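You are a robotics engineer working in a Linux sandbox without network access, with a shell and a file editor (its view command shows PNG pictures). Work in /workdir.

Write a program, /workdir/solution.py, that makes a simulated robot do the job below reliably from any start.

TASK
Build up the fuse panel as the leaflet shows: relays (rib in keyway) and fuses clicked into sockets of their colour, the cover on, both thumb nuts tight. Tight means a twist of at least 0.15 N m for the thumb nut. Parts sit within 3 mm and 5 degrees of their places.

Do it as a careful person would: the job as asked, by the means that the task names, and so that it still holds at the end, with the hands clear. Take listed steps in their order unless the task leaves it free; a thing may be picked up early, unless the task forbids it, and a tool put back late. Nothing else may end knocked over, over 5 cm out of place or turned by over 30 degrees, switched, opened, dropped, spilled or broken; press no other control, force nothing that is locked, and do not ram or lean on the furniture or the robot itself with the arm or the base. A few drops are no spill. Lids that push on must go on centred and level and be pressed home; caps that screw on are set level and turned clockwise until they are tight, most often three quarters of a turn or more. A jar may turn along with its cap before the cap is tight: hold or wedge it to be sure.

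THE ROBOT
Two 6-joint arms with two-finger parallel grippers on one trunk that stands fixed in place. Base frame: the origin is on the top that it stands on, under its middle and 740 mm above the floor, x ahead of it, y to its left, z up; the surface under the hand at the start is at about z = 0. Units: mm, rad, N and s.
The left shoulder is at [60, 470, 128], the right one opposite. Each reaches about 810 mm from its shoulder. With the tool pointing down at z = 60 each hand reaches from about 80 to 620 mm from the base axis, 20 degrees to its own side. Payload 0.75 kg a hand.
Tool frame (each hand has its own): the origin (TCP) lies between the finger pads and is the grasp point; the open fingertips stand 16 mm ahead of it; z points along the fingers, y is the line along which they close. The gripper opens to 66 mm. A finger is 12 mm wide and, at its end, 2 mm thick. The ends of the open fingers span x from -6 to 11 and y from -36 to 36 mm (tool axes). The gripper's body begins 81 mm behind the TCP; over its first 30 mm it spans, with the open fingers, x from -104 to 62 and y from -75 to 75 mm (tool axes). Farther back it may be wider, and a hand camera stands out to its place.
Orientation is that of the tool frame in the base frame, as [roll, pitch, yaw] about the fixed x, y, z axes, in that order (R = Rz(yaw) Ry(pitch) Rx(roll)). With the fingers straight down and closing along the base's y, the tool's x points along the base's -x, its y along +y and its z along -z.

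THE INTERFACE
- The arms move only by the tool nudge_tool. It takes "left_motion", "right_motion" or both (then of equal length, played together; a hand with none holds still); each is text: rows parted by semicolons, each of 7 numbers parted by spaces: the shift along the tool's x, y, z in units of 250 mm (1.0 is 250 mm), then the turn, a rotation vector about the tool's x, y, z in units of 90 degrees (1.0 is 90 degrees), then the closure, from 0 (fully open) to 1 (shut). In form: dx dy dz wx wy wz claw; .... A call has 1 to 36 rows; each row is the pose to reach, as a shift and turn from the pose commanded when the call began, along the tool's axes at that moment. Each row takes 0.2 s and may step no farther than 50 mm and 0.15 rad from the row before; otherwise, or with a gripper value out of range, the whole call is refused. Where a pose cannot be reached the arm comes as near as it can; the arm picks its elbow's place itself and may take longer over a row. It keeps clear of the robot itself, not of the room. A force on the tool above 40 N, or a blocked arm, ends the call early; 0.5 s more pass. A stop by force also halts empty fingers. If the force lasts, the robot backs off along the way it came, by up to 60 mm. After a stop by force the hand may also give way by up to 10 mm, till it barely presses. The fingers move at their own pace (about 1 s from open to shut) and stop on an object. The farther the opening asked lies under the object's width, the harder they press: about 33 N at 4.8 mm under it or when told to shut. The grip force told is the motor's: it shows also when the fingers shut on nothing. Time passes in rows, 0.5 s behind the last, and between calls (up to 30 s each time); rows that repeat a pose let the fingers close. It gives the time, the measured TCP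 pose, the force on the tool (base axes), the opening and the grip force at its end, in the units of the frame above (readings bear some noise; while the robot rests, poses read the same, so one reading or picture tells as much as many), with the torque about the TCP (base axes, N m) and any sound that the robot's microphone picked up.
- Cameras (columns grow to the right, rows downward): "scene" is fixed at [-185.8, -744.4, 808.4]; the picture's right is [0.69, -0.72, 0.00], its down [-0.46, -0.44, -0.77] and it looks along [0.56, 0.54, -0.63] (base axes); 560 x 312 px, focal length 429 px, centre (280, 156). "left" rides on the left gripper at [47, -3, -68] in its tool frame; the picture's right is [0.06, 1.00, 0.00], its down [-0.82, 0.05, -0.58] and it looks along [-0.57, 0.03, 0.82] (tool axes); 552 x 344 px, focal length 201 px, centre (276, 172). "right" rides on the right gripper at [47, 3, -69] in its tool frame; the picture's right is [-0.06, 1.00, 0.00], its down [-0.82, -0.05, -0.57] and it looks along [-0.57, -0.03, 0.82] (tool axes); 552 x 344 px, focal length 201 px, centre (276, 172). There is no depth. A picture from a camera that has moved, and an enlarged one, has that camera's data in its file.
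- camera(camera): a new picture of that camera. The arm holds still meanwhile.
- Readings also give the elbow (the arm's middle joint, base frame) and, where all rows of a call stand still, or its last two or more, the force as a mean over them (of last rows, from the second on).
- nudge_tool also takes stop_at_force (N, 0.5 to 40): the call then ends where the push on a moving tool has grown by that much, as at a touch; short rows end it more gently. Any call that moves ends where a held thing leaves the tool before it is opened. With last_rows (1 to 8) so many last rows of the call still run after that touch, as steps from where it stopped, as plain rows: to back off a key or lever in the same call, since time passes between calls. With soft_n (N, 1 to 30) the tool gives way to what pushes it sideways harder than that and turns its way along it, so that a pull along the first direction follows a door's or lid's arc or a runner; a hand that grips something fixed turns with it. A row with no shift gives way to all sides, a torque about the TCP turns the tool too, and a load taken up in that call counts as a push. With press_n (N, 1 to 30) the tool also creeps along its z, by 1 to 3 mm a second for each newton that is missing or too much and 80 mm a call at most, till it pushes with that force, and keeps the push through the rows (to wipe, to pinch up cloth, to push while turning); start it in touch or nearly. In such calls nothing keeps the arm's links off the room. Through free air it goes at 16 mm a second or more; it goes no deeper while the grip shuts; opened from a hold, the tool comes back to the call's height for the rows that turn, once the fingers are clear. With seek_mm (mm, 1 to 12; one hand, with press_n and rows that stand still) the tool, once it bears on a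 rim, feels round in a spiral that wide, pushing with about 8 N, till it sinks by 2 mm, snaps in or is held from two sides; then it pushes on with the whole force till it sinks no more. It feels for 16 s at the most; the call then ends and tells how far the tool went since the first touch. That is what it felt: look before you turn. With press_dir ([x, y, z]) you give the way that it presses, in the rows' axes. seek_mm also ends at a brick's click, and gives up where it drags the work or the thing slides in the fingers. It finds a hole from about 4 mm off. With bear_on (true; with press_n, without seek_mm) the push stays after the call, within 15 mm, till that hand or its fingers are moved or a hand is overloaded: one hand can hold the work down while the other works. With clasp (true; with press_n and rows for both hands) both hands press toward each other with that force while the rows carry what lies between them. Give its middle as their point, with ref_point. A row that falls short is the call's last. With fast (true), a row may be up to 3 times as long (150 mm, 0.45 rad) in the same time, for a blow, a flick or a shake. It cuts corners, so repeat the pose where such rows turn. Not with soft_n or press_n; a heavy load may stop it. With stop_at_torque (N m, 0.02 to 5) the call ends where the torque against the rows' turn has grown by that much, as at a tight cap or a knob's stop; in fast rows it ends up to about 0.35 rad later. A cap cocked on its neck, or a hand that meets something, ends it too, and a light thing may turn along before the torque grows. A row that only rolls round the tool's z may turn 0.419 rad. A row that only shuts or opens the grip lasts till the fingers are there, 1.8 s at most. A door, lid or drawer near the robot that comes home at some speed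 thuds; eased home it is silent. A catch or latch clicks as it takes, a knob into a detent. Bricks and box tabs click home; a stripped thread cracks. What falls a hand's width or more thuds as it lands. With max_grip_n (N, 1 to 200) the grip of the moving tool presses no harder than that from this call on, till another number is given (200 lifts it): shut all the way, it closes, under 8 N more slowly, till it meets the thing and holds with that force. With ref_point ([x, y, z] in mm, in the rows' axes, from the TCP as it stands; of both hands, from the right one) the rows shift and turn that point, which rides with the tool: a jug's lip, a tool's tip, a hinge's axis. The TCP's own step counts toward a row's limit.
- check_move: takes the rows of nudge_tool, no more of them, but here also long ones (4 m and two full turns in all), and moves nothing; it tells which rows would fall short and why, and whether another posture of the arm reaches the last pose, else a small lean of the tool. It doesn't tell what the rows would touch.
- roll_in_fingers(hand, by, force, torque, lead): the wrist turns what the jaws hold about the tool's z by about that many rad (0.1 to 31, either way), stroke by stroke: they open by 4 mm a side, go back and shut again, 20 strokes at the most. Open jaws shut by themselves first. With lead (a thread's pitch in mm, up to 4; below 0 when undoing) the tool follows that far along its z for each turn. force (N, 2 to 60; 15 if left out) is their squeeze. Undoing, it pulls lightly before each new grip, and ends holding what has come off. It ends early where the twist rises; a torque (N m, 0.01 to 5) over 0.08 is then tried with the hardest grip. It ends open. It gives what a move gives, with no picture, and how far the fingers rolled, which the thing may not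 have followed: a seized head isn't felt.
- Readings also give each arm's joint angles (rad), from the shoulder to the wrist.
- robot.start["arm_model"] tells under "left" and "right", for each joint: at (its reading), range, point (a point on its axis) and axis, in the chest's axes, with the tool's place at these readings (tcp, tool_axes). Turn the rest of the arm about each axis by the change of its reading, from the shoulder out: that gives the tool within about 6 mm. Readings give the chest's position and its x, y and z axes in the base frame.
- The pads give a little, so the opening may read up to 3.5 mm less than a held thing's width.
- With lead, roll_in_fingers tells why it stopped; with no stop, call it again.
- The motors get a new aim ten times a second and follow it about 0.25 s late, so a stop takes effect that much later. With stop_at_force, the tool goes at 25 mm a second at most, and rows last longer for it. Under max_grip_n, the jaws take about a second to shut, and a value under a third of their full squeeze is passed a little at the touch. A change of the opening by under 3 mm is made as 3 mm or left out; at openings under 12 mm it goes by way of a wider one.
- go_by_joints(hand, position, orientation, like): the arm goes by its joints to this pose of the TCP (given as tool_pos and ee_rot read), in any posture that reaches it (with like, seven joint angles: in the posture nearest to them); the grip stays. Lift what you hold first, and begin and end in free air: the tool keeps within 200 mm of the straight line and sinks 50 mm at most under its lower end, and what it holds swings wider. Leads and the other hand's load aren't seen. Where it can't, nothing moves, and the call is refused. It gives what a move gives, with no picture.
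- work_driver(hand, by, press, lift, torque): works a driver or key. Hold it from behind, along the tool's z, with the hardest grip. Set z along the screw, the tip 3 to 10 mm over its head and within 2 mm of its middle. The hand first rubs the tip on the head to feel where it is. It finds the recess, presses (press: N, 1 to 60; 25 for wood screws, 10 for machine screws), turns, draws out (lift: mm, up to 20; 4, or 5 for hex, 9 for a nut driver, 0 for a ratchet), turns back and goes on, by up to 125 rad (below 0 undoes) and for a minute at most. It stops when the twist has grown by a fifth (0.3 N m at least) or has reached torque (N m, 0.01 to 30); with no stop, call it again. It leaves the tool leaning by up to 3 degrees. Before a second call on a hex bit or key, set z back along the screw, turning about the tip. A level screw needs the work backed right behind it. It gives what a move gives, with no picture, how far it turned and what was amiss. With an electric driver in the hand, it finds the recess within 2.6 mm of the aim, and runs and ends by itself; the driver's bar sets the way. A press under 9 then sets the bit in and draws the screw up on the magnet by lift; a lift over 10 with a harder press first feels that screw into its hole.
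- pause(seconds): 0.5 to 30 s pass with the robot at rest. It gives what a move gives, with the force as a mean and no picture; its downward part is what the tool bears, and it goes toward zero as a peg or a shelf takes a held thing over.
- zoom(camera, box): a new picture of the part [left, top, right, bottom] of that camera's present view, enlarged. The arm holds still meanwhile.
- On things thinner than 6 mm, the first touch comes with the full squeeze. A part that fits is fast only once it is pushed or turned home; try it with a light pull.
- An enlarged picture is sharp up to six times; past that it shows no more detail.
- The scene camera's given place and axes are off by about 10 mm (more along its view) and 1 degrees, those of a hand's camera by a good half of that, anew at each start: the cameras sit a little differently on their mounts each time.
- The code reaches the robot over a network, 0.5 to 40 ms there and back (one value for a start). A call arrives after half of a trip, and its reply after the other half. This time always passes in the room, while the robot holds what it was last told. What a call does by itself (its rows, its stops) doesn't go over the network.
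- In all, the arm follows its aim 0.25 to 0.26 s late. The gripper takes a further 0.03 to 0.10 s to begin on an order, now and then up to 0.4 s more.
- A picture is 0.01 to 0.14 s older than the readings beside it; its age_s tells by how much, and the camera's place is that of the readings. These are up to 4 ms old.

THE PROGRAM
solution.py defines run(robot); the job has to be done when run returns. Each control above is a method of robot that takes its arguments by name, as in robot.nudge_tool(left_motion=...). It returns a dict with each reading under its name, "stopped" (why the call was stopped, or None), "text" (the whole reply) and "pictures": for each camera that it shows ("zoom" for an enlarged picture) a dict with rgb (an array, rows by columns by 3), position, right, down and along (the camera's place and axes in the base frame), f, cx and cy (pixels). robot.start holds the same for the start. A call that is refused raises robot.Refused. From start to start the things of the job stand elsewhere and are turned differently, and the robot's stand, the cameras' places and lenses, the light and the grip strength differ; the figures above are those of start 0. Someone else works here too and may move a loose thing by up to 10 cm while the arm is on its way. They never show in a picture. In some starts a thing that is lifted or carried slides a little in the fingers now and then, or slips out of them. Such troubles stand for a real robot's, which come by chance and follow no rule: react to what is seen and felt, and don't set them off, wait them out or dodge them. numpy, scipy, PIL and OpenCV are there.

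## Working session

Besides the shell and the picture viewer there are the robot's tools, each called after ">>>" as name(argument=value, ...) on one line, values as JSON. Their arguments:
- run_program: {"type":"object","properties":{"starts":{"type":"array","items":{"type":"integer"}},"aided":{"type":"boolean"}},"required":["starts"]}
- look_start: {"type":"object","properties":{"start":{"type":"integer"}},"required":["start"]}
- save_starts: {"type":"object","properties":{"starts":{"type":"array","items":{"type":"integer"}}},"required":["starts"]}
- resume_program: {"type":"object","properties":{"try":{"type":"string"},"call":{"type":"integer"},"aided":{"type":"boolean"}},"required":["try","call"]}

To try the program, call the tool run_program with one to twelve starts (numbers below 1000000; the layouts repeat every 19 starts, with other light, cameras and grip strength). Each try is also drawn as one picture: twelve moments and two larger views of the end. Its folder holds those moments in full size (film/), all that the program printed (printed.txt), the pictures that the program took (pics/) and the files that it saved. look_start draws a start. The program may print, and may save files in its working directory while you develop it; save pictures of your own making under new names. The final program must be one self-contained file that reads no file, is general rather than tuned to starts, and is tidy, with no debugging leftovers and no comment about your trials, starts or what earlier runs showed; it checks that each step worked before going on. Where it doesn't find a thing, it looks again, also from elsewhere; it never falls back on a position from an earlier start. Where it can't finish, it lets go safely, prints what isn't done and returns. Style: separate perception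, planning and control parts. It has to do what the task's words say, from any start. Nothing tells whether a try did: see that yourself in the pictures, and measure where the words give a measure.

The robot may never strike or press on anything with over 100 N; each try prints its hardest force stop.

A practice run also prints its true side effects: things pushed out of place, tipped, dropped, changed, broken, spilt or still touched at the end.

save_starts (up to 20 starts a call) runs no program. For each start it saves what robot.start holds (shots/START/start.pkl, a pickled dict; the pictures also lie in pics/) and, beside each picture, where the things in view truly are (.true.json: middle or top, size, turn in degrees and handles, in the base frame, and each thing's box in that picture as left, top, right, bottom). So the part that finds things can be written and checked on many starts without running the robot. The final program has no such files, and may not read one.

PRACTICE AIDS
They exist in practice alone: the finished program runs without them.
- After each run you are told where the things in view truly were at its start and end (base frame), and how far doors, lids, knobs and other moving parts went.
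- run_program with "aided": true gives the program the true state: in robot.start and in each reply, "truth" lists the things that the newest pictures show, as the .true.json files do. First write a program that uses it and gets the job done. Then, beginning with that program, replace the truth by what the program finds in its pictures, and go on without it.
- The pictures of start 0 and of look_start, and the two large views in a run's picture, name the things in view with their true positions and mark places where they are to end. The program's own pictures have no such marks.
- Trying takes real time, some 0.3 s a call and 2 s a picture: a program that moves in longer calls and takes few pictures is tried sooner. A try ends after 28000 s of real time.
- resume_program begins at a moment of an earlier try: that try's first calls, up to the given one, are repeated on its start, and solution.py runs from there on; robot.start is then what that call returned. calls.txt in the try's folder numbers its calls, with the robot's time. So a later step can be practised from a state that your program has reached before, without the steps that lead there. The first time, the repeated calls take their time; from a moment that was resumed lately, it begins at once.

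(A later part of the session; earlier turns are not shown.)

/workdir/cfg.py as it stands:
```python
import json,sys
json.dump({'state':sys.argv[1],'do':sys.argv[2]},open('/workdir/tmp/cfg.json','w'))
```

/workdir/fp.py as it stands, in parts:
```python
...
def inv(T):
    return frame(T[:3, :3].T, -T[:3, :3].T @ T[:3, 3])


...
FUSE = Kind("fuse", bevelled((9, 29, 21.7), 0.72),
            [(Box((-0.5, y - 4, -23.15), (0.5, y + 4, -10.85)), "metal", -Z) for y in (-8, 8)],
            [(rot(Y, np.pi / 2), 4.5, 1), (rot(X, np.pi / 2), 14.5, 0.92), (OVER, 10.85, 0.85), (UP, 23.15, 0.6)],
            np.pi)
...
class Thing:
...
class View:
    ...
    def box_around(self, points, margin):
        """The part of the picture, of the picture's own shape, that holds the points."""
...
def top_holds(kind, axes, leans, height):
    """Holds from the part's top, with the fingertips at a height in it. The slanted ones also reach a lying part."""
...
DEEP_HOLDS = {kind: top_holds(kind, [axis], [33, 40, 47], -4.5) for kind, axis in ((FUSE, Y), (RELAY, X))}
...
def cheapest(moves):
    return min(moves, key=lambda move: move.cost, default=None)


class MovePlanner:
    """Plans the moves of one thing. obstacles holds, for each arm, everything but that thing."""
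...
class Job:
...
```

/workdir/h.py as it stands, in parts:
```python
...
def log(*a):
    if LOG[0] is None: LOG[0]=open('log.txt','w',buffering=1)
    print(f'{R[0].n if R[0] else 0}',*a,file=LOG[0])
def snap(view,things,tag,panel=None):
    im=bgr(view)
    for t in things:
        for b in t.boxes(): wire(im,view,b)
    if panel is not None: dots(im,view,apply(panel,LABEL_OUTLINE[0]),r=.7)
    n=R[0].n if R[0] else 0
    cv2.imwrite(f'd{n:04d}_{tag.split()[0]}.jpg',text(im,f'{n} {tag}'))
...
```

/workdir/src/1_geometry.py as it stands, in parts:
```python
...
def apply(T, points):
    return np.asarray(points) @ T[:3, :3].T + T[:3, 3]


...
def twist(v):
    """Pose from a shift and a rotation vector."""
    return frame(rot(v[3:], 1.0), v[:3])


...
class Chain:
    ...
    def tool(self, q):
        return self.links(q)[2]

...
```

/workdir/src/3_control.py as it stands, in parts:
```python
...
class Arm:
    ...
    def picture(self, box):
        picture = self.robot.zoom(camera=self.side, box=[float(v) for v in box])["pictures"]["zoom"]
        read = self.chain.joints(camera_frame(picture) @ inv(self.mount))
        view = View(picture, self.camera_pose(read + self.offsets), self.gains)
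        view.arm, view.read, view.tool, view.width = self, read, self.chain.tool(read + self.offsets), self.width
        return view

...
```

```bash
cd /workdir; cut -c1-200 runs/040_start72/log.txt | head -120
```

```text
178 == advance sim 0 wall 0
178  take green fuse [248. 144.  32.] left cost 4.8 open 43 tilt 47 -> [430.  20.   4.]
178   support [213. 156.  38.] [ 0.23  0.39 -0.89]
182   hover 0.69 dz -0.0 [ 1.1  0.3 -0. ] [ 0.   0.  -0.8]
184    settle x1 [ 0.4 -0.4 -0.4] F [-1.5  2.2  0.5]
186    settle x1 [ 0.7 -0.4  0. ] F [ 0.6 -0.2  2.5]
187    shut 27.8
188    shut 0.0
192    press 30 z 33.3 moved [-0.3 -3.8 -0.3] F [ 3.7 12.2 32.6] w 0.0
193    press 11 z 35.1 moved [-0.5  0.2  0.7] F [ -1.4  -2.9 -20.4] w 27.8
194    press 11 z 35.2 moved [-0.4 -0.2 11.5] F [-1.5 -0.4 -7.3] w 27.8
195    press 11 z 46.4 moved [-0.4  0.8  2.4] F [ 4.5 -2.5 -5.3] w 27.8
196    STOP nudge_tool stopped in row 5 (left hand): the held thing left the tool; the commanded pose is now the measured one
196   TROUBLE the green fuse slipped from the fingers [260.5  143.08  62.7 ]
197    press 0 z 62.7 moved [ 0. -0. -0.] F [-0.4  0.4  0. ] w 0.0
198 == <lambda> sim 281 wall 47
199 == park sim 284 wall 48
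202 == advance sim 292 wall 52
206   update 1.9s ['yef 0.91 [299 110   4]', 'grf 0.72 [247 148  32]'] missing []
206 == advance sim 296 wall 57
206  take green fuse [247. 148.  32.] left cost 5.7 open 43 tilt 48 -> [150. 120.   4.]
206   support [209. 156.  37.] [ 0.58  0.19 -0.79]
210   hover 0.74 dz 0.0 [-0.2 -0.7  0. ] [  0.1  -0.  -12.5]
211    settle x0 [ 0.4  0.3 -0. ] F [-1.7  2.8  0.9]
213    settle x1 [ 0.8  0.1 -0. ] F [-0.9  0.4  0.9]
214    shut 29.9
215    shut 0.0
220    press 30 z 32.9 moved [ 0.2 -0.4 -0.5] F [ 2.2 16.  31.3] w 0.0
221    press 11 z 39.9 moved [-1.1  0.5 -0.3] F [ -0.2  -3.6 -19.6] w 29.6
222    press 11 z 38.8 moved [-1.3 -1.2  2.6] F [ 6.7 -8.1 -8.5] w 28.7
223    press 11 z 41.3 moved [-0.4  1.8  5.1] F [ -3.3   2.4 -15.8] w 29.9
224    press 11 z 46.0 moved [0.7 0.5 2.1] F [ 6.2 -6.6 -7.7] w 28.4
225    STOP nudge_tool stopped in row 6 (left hand): the held thing left the tool; the commanded pose is now the measured one
225   TROUBLE the green fuse slipped from the fingers [256.67 140.83  65.21]
226    press 0 z 65.2 moved [-0.1 -0.3 -0.4] F [ 1.9 -0.5  0.8] w 0.0
227 == <lambda> sim 351 wall 110
228 == park sim 353 wall 111
232 == advance sim 364 wall 117
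236   update 2.9s ['yef 0.73 [299 110   4]', 'grf 0.70 [246 152  32]'] missing []
236 == advance sim 368 wall 122
236  take green fuse [246. 152.  32.] left cost 6.1 open 43 tilt 46 -> [430.  20.   4.]
236   support [294. 156.  40.] [-0.12  0.6  -0.79]
240   hover 0.71 dz -0.0 [ 0.7 -1.   0. ] [-0.1 -0.   4.8]
242    settle x1 [-0.6 -0.2 -0.1] F [ 0.9 -0.8  1.4]
244    settle x1 [ 0.  -0.6 -0.4] F [-0.9 -1.   2. ]
245    shut 30.2
246    shut 0.0
250    press 30 z 41.1 moved [ 5.9 -9.1 -6.2] F [ 5.   8.7 25.2] w 0.0
251    press 11 z 35.2 moved [-0.1 -1.1 -0. ] F [  2.6  -5.2 -18.8] w 28.4
252    press 11 z 34.6 moved [-0.2 -2.4  2.4] F [-0.7 -3.8 -9.3] w 28.1
253    press 11 z 36.9 moved [-1.6 -0.2  2.2] F [  3.   -0.3 -21. ] w 29.0
254    press 11 z 38.8 moved [-1.1 -2.8  3.1] F [-2.4 -4.  -8.3] w 27.8
255    press 11 z 41.8 moved [-2.1 -1.5  8.2] F [-2.5  1.7 -6.2] w 27.8
256    press 11 z 49.9 moved [1.  0.2 6.7] F [-0.4  5.1  1.3] w 19.7
257    STOP nudge_tool stopped in row 1 (left hand): the held thing left the tool; the commanded pose is now the measured one
257   TROUBLE the green fuse slipped from the fingers [235.81 152.89  59.81]
258    press 0 z 59.8 moved [ 0.  0. -0.] F [ 0.2 -2.  -0.7] w 0.0
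259 == <lambda> sim 419 wall 173
260 == park sim 421 wall 174
263 == advance sim 428 wall 178
267   update 1.1s ['yef 0.90 [299 109   4]', 'grf 0.78 [246 143  32]'] missing []
267 == advance sim 433 wall 181
267  take green fuse [246. 143.  32.] left cost 6.9 open 43 tilt 47 -> [430.  20.   4.]
267   support [210. 158.  38.] [ 0.23  0.39 -0.89]
271   hover NONE
271   TROUBLE the green fuse does not lie as expected [245.81 143.07  31.85]
272 == advance sim 455 wall 205
276   update 1.8s ['yef 0.88 [300 110   4]', 'grf 0.82 [245 144  32]'] missing []
276 == advance sim 459 wall 209
276  take green fuse [245. 144.  32.] left cost 8.2 open 43 tilt 47 -> [150. 120.   4.]
276   support [207. 157.  36.] [ 0.61  0.35 -0.71]
280   hover NONE
280   TROUBLE the green fuse does not lie as expected [245.33 143.88  31.84]
281 == advance sim 483 wall 235
285   update 2.4s ['grf 0.85 [245 144  32]'] missing []
285 == advance sim 487 wall 240
285  take green fuse [245. 144.  32.] left cost 8.2 open 43 tilt 47 -> [430.  20.   4.]
285   support [289. 154.  37.] [-0.19  0.58 -0.79]
289   hover 0.76 dz -0.0 [-0.4 -0.3 -0. ] [ 0.  -0.1 -2.9]
291    settle x1 [ 0.1  0.8 -0.5] F [ 0.1 -1.3 -0.4]
294    settle x2 [ 0.2 -0.7 -0.3] F [ 0.3 -1.6 -1.3]
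295    shut 29.3
296    shut 0.0
300    press 30 z 37.0 moved [ 1.7 -4.1 -4.6] F [ 8.4 15.6 27.7] w 0.0
301    press 11 z 35.1 moved [0.2 0.9 1.7] F [  1.4  -0.8 -11.9] w 28.1
302    press 11 z 36.2 moved [-0.1 -0.4  2.1] F [-6.5  2.7 -6.1] w 28.1
303    press 11 z 38.1 moved [-0.7 -0.1  2.5] F [  1.9  -2.3 -19.7] w 28.4
304    press 11 z 40.3 moved [ 0.1 -0.2  3.6] F [-8.5  5.4 -1.1] w 28.1
305    press 11 z 43.8 moved [-1.  -0.7  2.3] F [  2.8  -1.3 -19.6] w 28.4
306    press 11 z 45.7 moved [0.8 0.2 3.6] F [-5.4  3.6 -3.6] w 28.1
307    press 11 z 49.2 moved [-1.3 -1.4  4.7] F [  2.   -1.7 -16.6] w 28.4
308    press 11 z 53.6 moved [3.8 1.2 4.5] F [-4.1  2.5 -2.9] w 27.8
309    press 11 z 58.0 moved [ 5.9 -1.3 12. ] F [ 0.4  3.2 -0.4] w 27.8
309   work_loose True
309 == <lambda> sim 541 wall 294
310 == park sim 544 wall 296
313   width 27.8
318    settle x2 [-0.9 -1.  -0.5] F [-0.4  0.7 -1.2]
321 == advance sim 564 wall 311
321  take green fuse [430.  20.   4.] left cost 0.8 open 43 tilt 49 -> green fuse in row 2, place 6 from the right
325   hover 0.75 dz -1.9 [  1.9   0.7 -12.8] [ 1.3 -0.1  0.1]
327    settle x1 [ 0.6  0.3 -0.4] F [-1.6  2.9  1.8]
329    settle x1 [0.7 0.1 0.4] F [0.4 0.7 1.4]
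330    shut 27.8
331   width 27.8
339   hand 0.80 [-0.  -0.2 -0. ] [0.  0.2 0. ]
340   labels 117 0.84 [-0.2 -0.4  0.2] [-0.  0. -0.]
348    settle x7 [0.  0.  0.5] F [ 0.5 -4.9 -0.6]
350    press 9 z 68.0 moved [ 0.2 -0.8 -2.1] F [-0.6 -0.3  6. ] w 27.8
351    press 16 z 65.8 moved [ 0.2 -0.4 -3.3] F [ 1.  -0.9 10.8] w 27.8
352    press 0 z 62.5 moved [0.1 0.1 0.1] F [-0.3  0.3 -1.2] w 27.8
352   push_in True [ 0.2 -0.4  5.1] [ 0.2  0.4 -0.5] z0 57.4
354   FITTED green fuse in row 2, place 6 from the right False
354 == advance sim 597 wall 340
355    shut 0.0
358    settle x0 [-0.6 -0.6 -0.2] F [-0.2 -0.9  2.2]
360    press 12 z 76.2 moved [-0.5 -1.7 -0.4] F [ 0.9 -3.3 14.1] w 0.0
361    press 21 z 75.8 moved [-1.4 -0.1 -0.9] F [ 0.7 -2.2 20.6] w 0.0
362    press 28 z 74.8 moved [-1.3 -0.8 -0.2] F [ 1.1 -1.7 25.2] w 0.0
363    heard snap nudge_tool
```

```bash
cd /workdir; cat > exp6.py <<'EOF'
from h import *
def install(leans,height):
    fp.DEEP_HOLDS[FUSE]=top_holds(FUSE,[Y],leans,height)
    MovePlanner.lay_down=lambda s,poses,takes=None: cheapest(takes)
    def lay(job,arm,pose):
        log('OUT')
        load=arm.load
        corners = apply(inv(arm.mount @ twist(arm.mount_error)) @ load.pose, load.kind.body)
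        v=arm.picture(arm.lens.box_around(corners,30)); snap(v,[Thing(load.kind,'',v.tool@load.pose)],'out')
        raise SystemExit('done')
    Job.lay=lay
EOF
python3 cfg.py runs/037_start72/state0178.pkl 'import exp6; exp6.install([0,15],-7); fp.MOST_TROUBLES=3; job.build(); job.finish()'
```

```text
(no output)
```

>>> resume_program(try="037_start72", call=178)

```text
start 72: the program ran to its end; ended at 334 s after 77 calls; force stops 0; side effects: fuse carrier tipped; fuse carrier was pushed out of place; aux fuse is still touched; fuse carrier does not stay where it was left; picture: runs/041_start72/film.png
truly, at the start (base frame, mm): panel cover middle [456.0, -461.0, 29.0], turned 26.0 degrees; blue relay middle [87.0, -35.0, 14.0], turned -137.0 degrees; white relay middle [414.0, 221.0, 14.0], turned 130.0 degrees; purple relay middle [248.0, 447.0, 14.0], turned -152.0 degrees; white relay middle [530.0, 200.0, 14.0], turned -15.0 degrees; blue relay middle [92.0, 331.0, 14.0], turned 162.0 degrees; green blade fuse middle [120.0, 186.0, 5.0], turned 33.0 degrees; yellow blade fuse middle [309.0, 109.0, 5.0], turned -65.0 degrees; red blade fuse middle [421.0, -114.0, 5.0], turned 146.0 degrees; yellow blade fuse middle [452.0, 92.0, 5.0], turned -105.0 degrees; orange blade fuse middle [442.0, 162.0, 5.0], turned 15.0 degrees; blue blade fuse middle [47.0, 244.0, 5.0], turned -23.0 degrees; orange blade fuse middle [76.0, 39.0, 5.0], turned -16.0 degrees; blue blade fuse middle [181.0, -96.0, 5.0], turned 173.0 degrees; yellow blade fuse middle [156.0, 26.0, 5.0], turned 133.0 degrees; green blade fuse middle [253.0, 141.0, 25.0], turned 90.0 degrees
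truly, at the end (base frame, mm): panel cover middle [456.0, -461.0, 29.0], turned 26.0 degrees; blue relay middle [87.0, -35.0, 14.0], turned -137.0 degrees; white relay middle [414.0, 221.0, 14.0], turned 130.0 degrees; purple relay middle [248.0, 447.0, 14.0], turned -152.0 degrees; white relay middle [530.0, 200.0, 14.0], turned -15.0 degrees; blue relay middle [92.0, 331.0, 14.0], turned 162.0 degrees; green blade fuse middle [120.0, 186.0, 5.0], turned 33.0 degrees; yellow blade fuse middle [309.0, 109.0, 5.0], turned -65.0 degrees; red blade fuse middle [421.0, -114.0, 5.0], turned 146.0 degrees; yellow blade fuse middle [452.0, 92.0, 5.0], turned -105.0 degrees; orange blade fuse middle [442.0, 162.0, 5.0], turned 15.0 degrees; blue blade fuse middle [47.0, 244.0, 5.0], turned -23.0 degrees; orange blade fuse middle [76.0, 39.0, 5.0], turned -16.0 degrees; blue blade fuse middle [181.0, -96.0, 5.0], turned 173.0 degrees; yellow blade fuse middle [156.0, 26.0, 5.0], turned 133.0 degrees; green blade fuse middle [253.0, 35.0, 100.0], turned 84.0 degrees
Trouble: the green fuse does not go into its place.
EXIT done
calls 255 sim 334 wall 106 in calls 89 pics 14
```

```bash
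cd /workdir; cut -c1-200 runs/041_start72/log.txt | head -90
```

```text
178 == advance sim 0 wall 0
178  take green fuse [248. 144.  32.] left cost 0.3 open 23 tilt 0 -> green fuse in row 2, place 6 from the right
182   hover 0.74 dz -0.0 [ 0.   0.7 -0. ] [ 0.  -0.3 -0.1]
185    settle x2 [ 0.7 -0.  -0.2] F [-0.7  1.  -1.4]
186    settle x0 [0.1 0.  0.5] F [ 0.7 -0.6  1.3]
187    shut 7.8
188   width 8.1
196   hand 0.49 [ 0.2  1.5 -3.2] [0.9 0.  0. ]
197   labels 27 0.26 [-0.3  0.2 -0.2] [-0. -0. -0.]
199    settle x1 [-23.6 -14.4   3.2] F [ -5.9 -16.2   6.2]
201    press 9 z 80.8 moved [-22.7 -13.4  -0.5] F [-3.9 -9.5  3.8] w 8.1
203    settle x1 [-23.3 -13.8  -1.6] F [ -1.8 -20.6  -5.3]
205    press 9 z 81.0 moved [-23.2 -14.1  -0.5] F [-5.5 -7.8  2.1] w 8.1
208    settle x2 [-17.5 -11.2   1.5] F [ -7.4 -17.3   0.9]
210    press 9 z 81.7 moved [-18.5 -12.1   0.3] F [-3.6 -9.8  2.4] w 8.1
211    press 0 z 82.0 moved [ 0.  -1.8 -1. ] F [ 0.9 -3.1 -1. ] w 7.8
211   push_in False [-18.6 -14.2  14.4] [-1.6  0.4 -3.5] z0 66.5
212    rise left 20 True [-0.9  0.3 11.2] F [ 0.6 -0.5 -6.8] 7.8
218   hand 0.50 [ 0.   1.4 -0.2] [-5.2  0.   0. ]
219   labels 42 0.40 [-0.4  0.2 -0. ] [-0.  0.  0.]
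222    settle x2 [-7.1 -8.5  4.4] F [ -0.1 -17.1   7.8]
224    press 9 z 83.1 moved [ -8.5 -10.2  -0.1] F [ 1.8 -9.4  2.1] w 8.1
225    settle x0 [ -9.6 -11.3  -0.8] F [  3.5 -18.4  -3.4]
227    press 9 z 81.5 moved [-10.3 -11.9  -0.2] F [  1.2 -12.3   3.3] w 8.1
229    settle x1 [-9.1 -9.  -0.1] F [  2.4 -16.8  -2.3]
231    press 9 z 80.4 moved [ -8.8 -10.1   0.2] F [ -0.3 -11.    1.6] w 7.8
232    press 0 z 80.7 moved [-0.9 -0.5 -0.6] F [ 0.6 -1.4 -2.5] w 7.8
232   push_in False [ -9.4 -11.1  13.7] [-1.6 -0.  -3.1] z0 66.2
233    rise left 20 True [-0.3  0.7 11.1] F [ 0.9 -1.8 -6.3] 7.8
239   hand 0.52 [ 0.2 -2.8 -0.1] [-6.7  0.   0. ]
240   labels 43 0.45 [-0.1  0.2 -0.1] [-0.  0.  0.]
242    settle x1 [-6.2 -9.9  6.1] F [  2.8 -16.    3.6]
244    press 9 z 81.6 moved [ -7.2 -11.2  -0. ] F [ 0.9 -9.6  2. ] w 8.1
245    settle x0 [ -8.3 -11.7  -1. ] F [  5.3 -20.6  -3.2]
247    press 9 z 80.6 moved [ -8.4 -12.6   0.1] F [  3.2 -12.9   4.4] w 8.1
249    settle x1 [-8.2 -8.7 -0.3] F [  3.  -18.3  -1.6]
251    press 9 z 78.4 moved [ -8.3 -10.2   0.2] F [  2.5 -15.2   9.5] w 8.1
252    press 0 z 78.6 moved [ 0.  -0.7  0.3] F [ 1.1 -3.   1.7] w 7.8
252   push_in False [ -8.1 -11.5  13.3] [-2.  -0.1 -3. ] z0 65.4
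253    rise left 20 True [-1.2  1.4  9.3] F [ 0.1 -0.7 -6.7] 7.8
253   TROUBLE the green fuse does not go into its place
254 == advance sim 334 wall 106
254  put away green fuse
254 OUT
```

```bash
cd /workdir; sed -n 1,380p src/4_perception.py
```

```text
# ======================================================================================
# Perception
# ======================================================================================

def camera_frame(picture):
    U, _, V = np.linalg.svd(np.column_stack([picture["right"], picture["down"], picture["along"]]))
    return frame(U @ V, picture["position"])


def chroma(rgb):
    return (rgb + 2) / (rgb.sum(-1, keepdims=True) + 6)


def table_gains(rgb):
    """Channel gains that give the green table top its reference hue."""
    rgb = rgb.astype(np.float32)
    shares = chroma(rgb)
    red, green, blue = np.moveaxis(shares, -1, 0)
    table = (green > red + 0.04) & (green > blue) & (red > 0.22) & (rgb.sum(-1) > 200)
    if table.sum() < 500:
        return np.ones(3, np.float32)
    return (TABLE_SHARES / np.median(shares[table], 0)).astype(np.float32)


def ramp(value, zero, one):
    return np.clip((value - zero) / (one - zero), 0, 1)


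def tint(rgb):
    """Hue and saturation as the angle and the length of a complex number."""
    red, green, blue = np.moveaxis(chroma(rgb) - GREY_SHARES, -1, 0)
    return (red - green) * np.float32(0.707) + (red + green - 2 * blue) * np.complex64(0.408j)


def greyness(rgb):
    """1 for grey or white pixels, 0 for the table top and for coloured ones."""
    t = tint(rgb)
    return ramp(-t.real, 0.04, 0.018) * ramp(abs(t), 0.09, 0.05)


def likeness(rgb, colour, vivid=1.0):
    """How well each pixel matches a colour, from 0 to 1; with vivid below 1, paler shades count too."""
    if colour == "table":
        t = tint(rgb)
        return ramp(-t.real, 0.026, 0.042) * ramp(abs(t), 0.17, 0.13) * ramp(rgb.max(-1), 35, 55)
    if colour == "white":
        return greyness(rgb) * ramp(rgb.min(-1), 70, 120)
    if colour == "dark":
        return np.maximum(greyness(rgb) * ramp(rgb.max(-1), 135, 100), ramp(rgb.max(-1), 55, 35))
    hue, least, tolerance = HUES[colour]
    t = tint(rgb) * np.complex64(np.exp(-1j * deg(hue)))
    return (ramp(t.real, 0.65 * least * vivid, 1.35 * least * vivid) * ramp(rgb.max(-1), 20, 40)
            * ramp(abs(np.angle(t, deg=True)), tolerance + 5, tolerance - 5))


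def disc(diameter):
    return cv2.getStructuringElement(cv2.MORPH_ELLIPSE, (int(diameter) | 1,) * 2)


def patches(rgb, colour, scale):
    """The likeness to a colour, with the print on coloured parts filled in; scale is in pixels a mm."""
    plain = likeness(rgb, colour).astype(np.float32)
    return cv2.morphologyEx(plain, cv2.MORPH_CLOSE, disc(6 * scale)) if colour in HUES else plain


def contrast(rgb, colour):
    """An image whose value falls outward across the outline of a thing of that colour."""
    return -np.log(rgb.max(-1) + 10) if colour == "dark" else likeness(rgb, colour)


def sample(image, uv):
    uv = uv.astype(np.float32)
    return cv2.remap(image, uv[..., 0], uv[..., 1], cv2.INTER_LINEAR, borderMode=cv2.BORDER_REPLICATE)


class View:
    """A picture, balanced on the table's colour and brightness, and the pinhole camera that took it."""

    def __init__(self, picture, pose, gains):
        self.rgb = picture["rgb"].astype(np.float32) * gains
        coarse = self.rgb[::6, ::6]
        table = likeness(coarse, "table") > 0.8
        if table.mean() > 0.05:
            self.rgb *= np.clip(160 / np.median(coarse[table][:, 1]), 0.6, 1.8)
        self.f = picture["f"]
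        self.centre = np.array([picture["cx"], picture["cy"]]) - 0.5
        self.size = np.array(self.rgb.shape[1::-1])
        self.pose = pose
        self.clear = np.ones(self.rgb.shape[:2], np.float32)

    @property
    def eye(self):
        return self.pose[:3, 3]

    def depth(self, points):
        return (points - self.eye) @ self.pose[:3, 2]

    def pixels(self, points):
        local = apply(inv(self.pose), points)
        return self.centre + self.f * local[..., :2] / np.maximum(local[..., 2:], 1e-3)

    def holds(self, uv, border=0):
        return ((uv >= border) & (uv <= self.size - 1 - border)).all(-1)

    def rays(self, uv):
        slope = (np.asarray(uv, float) - self.centre) / self.f
        return np.concatenate([slope, np.ones_like(slope[..., :1])], -1) @ self.pose[:3, :3].T

    def on_level(self, uv, height):
        rays = self.rays(uv)
        return self.eye + rays * (height - self.eye[2]) / np.minimum(rays[..., 2:], -1e-3)

    def paint(self, image, corners, value):
        """Fill the silhouette of a convex solid."""
        corners = corners[self.depth(corners) > 5]
        if len(corners) > 2:
            hull = cv2.convexHull(np.round(np.clip(self.pixels(corners), -1e4, 1e4) * 16).astype(np.int32))
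            cv2.fillConvexPoly(image, hull, value, cv2.LINE_8, 4)

    def hide(self, corners):
        """Leave out of account what a convex solid covers."""
        self.paint(self.clear, corners, 0)

    def without(self, hulls):
        """A copy in which the given convex solids are hidden too."""
        view = copy.copy(self)
        view.clear = self.clear.copy()
        for corners in hulls:
            view.hide(corners)
        return view

    def hide_fingers(self):
        sections = finger_sections(self.width)
        for side, (a, b) in itertools.product((-1, 1), zip(sections, sections[1:])):
            self.hide(apply(self.tool, np.vstack([a, b]) * [1, side, 1]))

    def spotlight(self, point, radius, cell):
        """The surroundings of a point as a camera turned toward it would see them, at cell mm a pixel."""
        spot = copy.copy(self)
        toward = (point - self.eye) / norm(point - self.eye)
        across = np.cross(self.pose[:3, 1], toward)
        across /= norm(across)
        spot.pose = frame(np.column_stack([across, np.cross(toward, across), toward]), self.eye)
        half, spot.cell = int(radius / cell), cell
        spot.f, spot.centre, spot.size = norm(point - self.eye) / cell, np.array([half, half]), np.full(2, 2 * half + 1)
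        uv = self.pixels(self.eye + spot.rays(np.stack(np.meshgrid(*map(np.arange, spot.size)), -1)))
        shrink = min(int(self.f / spot.f) | 1, 9)
        spot.rgb = sample(cv2.blur(self.rgb, (shrink, shrink)), uv)
        spot.clear = sample(self.clear, uv) * self.holds(uv)
        return spot

    def shows(self, point, radius=22):
        """The share of a point's surroundings that is in the picture and not hidden."""
        return self.spotlight(point, radius, 3.0).clear.mean() if self.depth(point) > 30 else 0.0

    def box_around(self, points, margin):
        """The part of the picture, of the picture's own shape, that holds the points."""
        uv = np.atleast_2d(self.pixels(points))
        pad = margin * self.f / max(np.mean(self.depth(points)), 20)
        low, high = np.clip(uv.min(0) - pad, 0, self.size), np.clip(uv.max(0) + pad, 0, self.size)
        span = self.size * np.clip(((high - low) / self.size).max(), 1 / 6, 1)
        corner = np.clip((low + high - span) / 2, 0, self.size - span)
        return [float(v) for v in (*corner, *(corner + span))]


# ---- fitting an outline to the edges in pictures

def find_steps(image, uv, outward, reach):
    """Along each outward normal: the offset and the height of the nearest strong fall in the image."""
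    span = int(np.ceil(reach.max())) + 3
    t = np.arange(-span, span + 1.0)
    along = outward[:, None, ::-1] * [1, -1]
    line = uv[:, None] + t[None, :, None] * outward[:, None]
    profile = sum(sample(image, line + side * along) for side in (-1.2, 0, 1.2)) / 3
    fall = (profile[:, :-4] + 2 * profile[:, 1:-3] - 2 * profile[:, 3:-1] - profile[:, 4:]) / 3
    t = t[2:-2]
    peak = np.zeros(fall.shape, bool)
    peak[:, 1:-1] = (fall[:, 1:-1] >= fall[:, :-2]) & (fall[:, 1:-1] > fall[:, 2:])
    merit = fall * peak * np.exp(-0.5 * (t / reach[:, None]) ** 2) * (abs(t) <= reach[:, None])
    best, rows = np.clip(merit.argmax(1), 1, len(t) - 2), np.arange(len(uv))
    a, b, c = fall[rows, best - 1], fall[rows, best], fall[rows, best + 1]
    offset = t[best] + np.clip(0.5 * (a - c) / np.minimum(a - 2 * b + c, -1e-6), -0.5, 0.5)
    return offset, np.where(merit[rows, best] > 0, b, 0)


def edge_planes(view, image, pose, outline, reach, least):
    """Matches outline points to edges. Gives the points, their planes through the eye, and how many were tried."""
    points, tangents, outward = outline
    placed = apply(pose, points)
    uv = view.pixels(placed)
    along = view.pixels(apply(pose, points + 0.1 * tangents)) - uv
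    normal = along[:, ::-1] * [1, -1] / (norm(along)[:, None] + 1e-9)
    out = view.pixels(apply(pose, points + 0.1 * outward)) - uv
    normal *= np.where((out * normal).sum(1) < 0, -1, 1)[:, None]
    seen = view.holds(uv, 3) & (view.depth(placed) > 20) & (sample(view.clear, uv[None])[0] > 0.9)
    if not seen.any():
        return np.zeros((0, 3)), np.zeros((0, 4)), 0
    points, uv, normal = points[seen], uv[seen], normal[seen]
    offset, height = find_steps(image, uv, normal, np.clip(reach * view.f / view.depth(placed[seen]), 2, 60))
    edge = uv + offset[:, None] * normal
    planes = np.c_[normal, -((edge - view.centre) * normal).sum(1) / view.f] @ view.pose[:3, :3].T
    planes /= norm(planes)[:, None]
    found = height > least
    return points[found], np.c_[planes, -planes @ view.eye][found], int(seen.sum())


class Fit:
    """The pose near `guess` at which an outline lies on the edges of one or more pictures.

    layers are pairs of a view and an image whose value falls outward across the outline;
    outline(view, pose) gives points, tangents and outward directions in the thing's frame;
    prior is the information that holds the pose at the guess.
    """

    def __init__(self, layers, outline, guess, reaches, prior, least):
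        pose = guess.copy()
        for reach in reaches:
            found = [edge_planes(view, image, pose, outline(view, pose), reach, least) for view, image in layers]
            points, planes = np.vstack([f[0] for f in found]), np.vstack([f[1] for f in found])
            for round_ in range(4):
                miss = (apply(pose, points) * planes[:, :3]).sum(1) + planes[:, 3]
                local = planes[:, :3] @ pose[:3, :3]
                J = np.c_[local, np.cross(points, local)]
                scale = max(0.15, reach / 2 / (1 + round_))
                weight = 1 / (1 + (miss / scale) ** 2) ** 2 / max(scale, 0.3) ** 2
                self.information = (J * weight[:, None]).T @ J
                pull = J.T @ (weight * miss) + prior @ untwist(inv(guess) @ pose)
                pose = pose @ twist(-np.linalg.solve(self.information + prior, pull))
        self.pose = pose
        self.matched = int((abs(miss) < max(0.4, 0.6 * reaches[-1])).sum())
        self.share = self.matched / max(sum(f[2] for f in found), 1)


# ---- things of a known shape

def silhouette(corners, step=1.5):
    """The outline function of a convex solid."""
    def outline(view, pose):
        ring = corners[cv2.convexHull(view.pixels(apply(pose, corners)).astype(np.float32), returnPoints=False)[:, 0]]
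        rows = []
        for a, b in zip(ring, np.roll(ring, 1, 0)):
            count = int(norm(b - a) / step)
            rows += [(a + (b - a) * (k + 0.5) / count, b - a) for k in range(count)]
        points, tangents = (np.array(column) for column in zip(*rows))
        return points, tangents / norm(tangents)[:, None], (points - corners.mean(0)) / 10
    return outline


def evidence(spot, colour):
    """Per pixel of a spotlight: how like the body's colour, metal and something dark it is, and whether it counts."""
    body = patches(spot.rgb, colour, 1 / spot.cell)
    grey = greyness(spot.rgb) * (1 - body * (colour in HUES))
    maps = [body, grey, likeness(spot.rgb, "dark"), np.ones_like(spot.clear)]
    return (np.stack(maps, -1) * spot.clear[..., None]).astype(np.float32)


# Rows: elsewhere, body, metal, dark trimming, around the metal, around the body, faces that mirror the table.
TEMPLATE_WEIGHTS = np.float32([[0, 0, 0, 0], [1, 0, 0, -0.45], [0, 0.7, 0, -0.3], [0, 0, 1.5, -0.6],
                               [-0.3, -0.25, 0, 0], [-0.7, 0, 0, 0], [0.4, 0, 0, -0.1]])


def template(view, kind, pose, rim):
    """Per pixel, what the evidence counts if the thing is at that pose."""
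    label = np.zeros(view.size[::-1], np.uint8)
    eye = apply(inv(pose), view.eye)
    front = [(eye - box.pose[:3, 3]) @ outward > -abs(box.half @ outward) for box, _, outward in kind.trimmings]
    grazed = [side for side in (X, -X, Y, -Y, Z, -Z) if 0 < eye @ side - abs(side) @ kind.size / 2 < 0.4 * norm(eye)]
    for layer in (False, None, True):
        if layer is None:
            view.paint(label, apply(pose, kind.body), 1)
            for side in grazed:
                view.paint(label, apply(pose, kind.body[kind.body @ side > abs(side) @ kind.size / 2 - 0.1]), 6)
        for (box, look, _), in_front in zip(kind.trimmings, front):
            if layer is not None and in_front == layer:
                view.paint(label, apply(pose, box.corners()), 2 if look == "metal" else 3)
    brush = np.ones((2 * rim + 1,) * 2, np.uint8)
    for inside, around in (([2], 4), ([1, 6], 5)):
        label[(cv2.dilate(np.uint8(np.isin(label, inside)), brush) > 0) & (label == 0)] = around
    return TEMPLATE_WEIGHTS[label]


def level_prior(pose, height, tilt):
    """Information that holds a thing at its height and level, each within the given spread."""
    up = pose[2, :3]
    prior = np.eye(6) * 1e-3
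    prior[:3, :3] += np.outer(up, up) / height ** 2
    prior[3:, 3:] += (np.eye(3) - np.outer(up, up)) / tilt ** 2
    return prior


def fit_thing(views, thing, prior, reaches=(3, 1.5, 0.8)):
    layers = [(view, cv2.GaussianBlur(contrast(view.rgb, thing.colour), (0, 0), 0.8)) for view in views]
    return Fit(layers, silhouette(thing.kind.body), thing.pose, reaches, prior, 0.2)


def agreement(view, thing, cell=0.5):
    """The area (mm2) that speaks for the thing at its pose, and its share of the most there could be."""
    spot = view.spotlight(thing.place, thing.kind.radius + 5, cell)
    weights = template(spot, thing.kind, thing.pose, int(2.5 / cell))
    seen = (weights * evidence(spot, thing.colour)).sum()
    return seen * cell ** 2, seen / max(np.maximum(weights.sum(-1), 0).sum(), 1)


class Matcher:
    """Slides the templates of a kind of thing over the surroundings of a point."""

    def __init__(self, view, point, colour, kind, leeway):
        self.kind = kind
        self.wide, self.narrow = (view.spotlight(point, kind.radius + 5 + extra, 1.0) for extra in (leeway, 0))
        self.maps = evidence(self.wide, colour)

    def match(self, pose):
        """For the thing at a pose on the line of sight: the best score, and the pose shifted there on its level."""
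        scores = cv2.matchTemplate(self.maps, template(self.narrow, self.kind, pose, 3), cv2.TM_CCORR)
        _, score, _, corner = cv2.minMaxLoc(scores)
        return score, frame(pose[:3, :3], self.wide.on_level(self.narrow.centre + corner, pose[2, 3]))


def settle_on_edges(view, thing):
    """Refine the pose of a thing that rests on a level; returns the area that speaks for it."""
    spot = view.spotlight(thing.place, thing.kind.radius + 12, 0.33)
    thing.pose = fit_thing([spot], thing, level_prior(thing.pose, 0.15, 0.01), (4, 2, 1)).pose
    area, thing.score = agreement(view, thing)
    return area


def relay_print():
    """The two lines printed on a relay's top, at two pixels a mm. The rib lies below them."""
    lines = []
    for words in ("12 V", "40 A"):
        ink = cv2.putText(np.zeros((200, 500), np.uint8), words, (30, 150), cv2.FONT_HERSHEY_SIMPLEX, 4, 255, 18)
        x, y, width, height = cv2.boundingRect(ink)
        lines.append(np.pad(cv2.resize(ink[y:y + height, x:x + width], (32, 12), interpolation=cv2.INTER_AREA), 2))
    return cv2.GaussianBlur(np.float32(np.vstack(lines)), (0, 0), 1.0)


RELAY_PRINT = relay_print()


def read_print(view, thing):
    """Turn a relay about its z as its print tells. Returns how well that shows, or None if its top cannot be seen."""
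    top = apply(thing.pose, thing.kind.size / 2 * Z)
    if thing.kind is not RELAY or (view.eye - top) @ thing.pose[:3, 2] < 0.45 * norm(view.eye - top) or view.shows(top, 10) < 0.9:
        return None
    spot, steps = view.spotlight(top, 18, 0.5), np.arange(-11.5, 12, 0.5)
    face = np.stack(np.meshgrid(steps, steps, [0], indexing="ij"), -1)[:, :, 0]
    ink = sample(spot.rgb[..., 1], spot.pixels(top + face @ thing.pose[:3, :3].T)) * (-1 if thing.colour == "white" else 1)
    ink = cv2.GaussianBlur(ink, (0, 0), 0.8) - cv2.GaussianBlur(ink, (0, 0), 8)
    matches = [cv2.matchTemplate(ink, np.rot90(RELAY_PRINT, k).copy(), cv2.TM_CCOEFF_NORMED).max() for k in range(4)]
    if max(matches) > 0.68:
        thing.pose = thing.pose @ frame(rot(Z, np.argmax(matches) * np.pi / 2))
    return max(matches)


def rests_along(view, point, kind, supports):
    """The ways a thing can rest on the line of sight to a point, on the table or on one of the supports."""
    uv = view.pixels(point)
    for R, height, odds in kind.rests:
        middle = view.on_level(uv, height)
        if all(support.beside(middle) > -5 for support in supports):
            yield R, middle, odds
        for support in supports:
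            sunk = kind.size[2] / 2 if R is UP else height
            middle = view.on_level(uv, support.corners()[:, 2].max() + sunk)
            if support.beside(middle) < (12 if R is UP else 3):
                yield R, middle, 0.95 if R is UP else min(odds, 0.92)


def locate(view, point, colour, kinds, supports=()):
    """The thing of that colour and of one of the kinds that best explains the view near a point, or None."""
    found = []
    for kind in kinds:
        matcher = Matcher(view, point, colour, kind, 16)
        for R, middle, odds in rests_along(view, point, kind, supports):
            yaws = np.arange(0, kind.period if abs(R[2, 2]) > 0.9 else 2 * np.pi, deg(15))
            best = sorted((matcher.match(frame(rot(Z, yaw) @ R, middle)) for yaw in yaws), key=lambda one: -one[0])
            found += [(score * odds, odds, Thing(kind, colour, pose)) for score, pose in best[:3 if odds == 1 else 1]]
    rated = []
```

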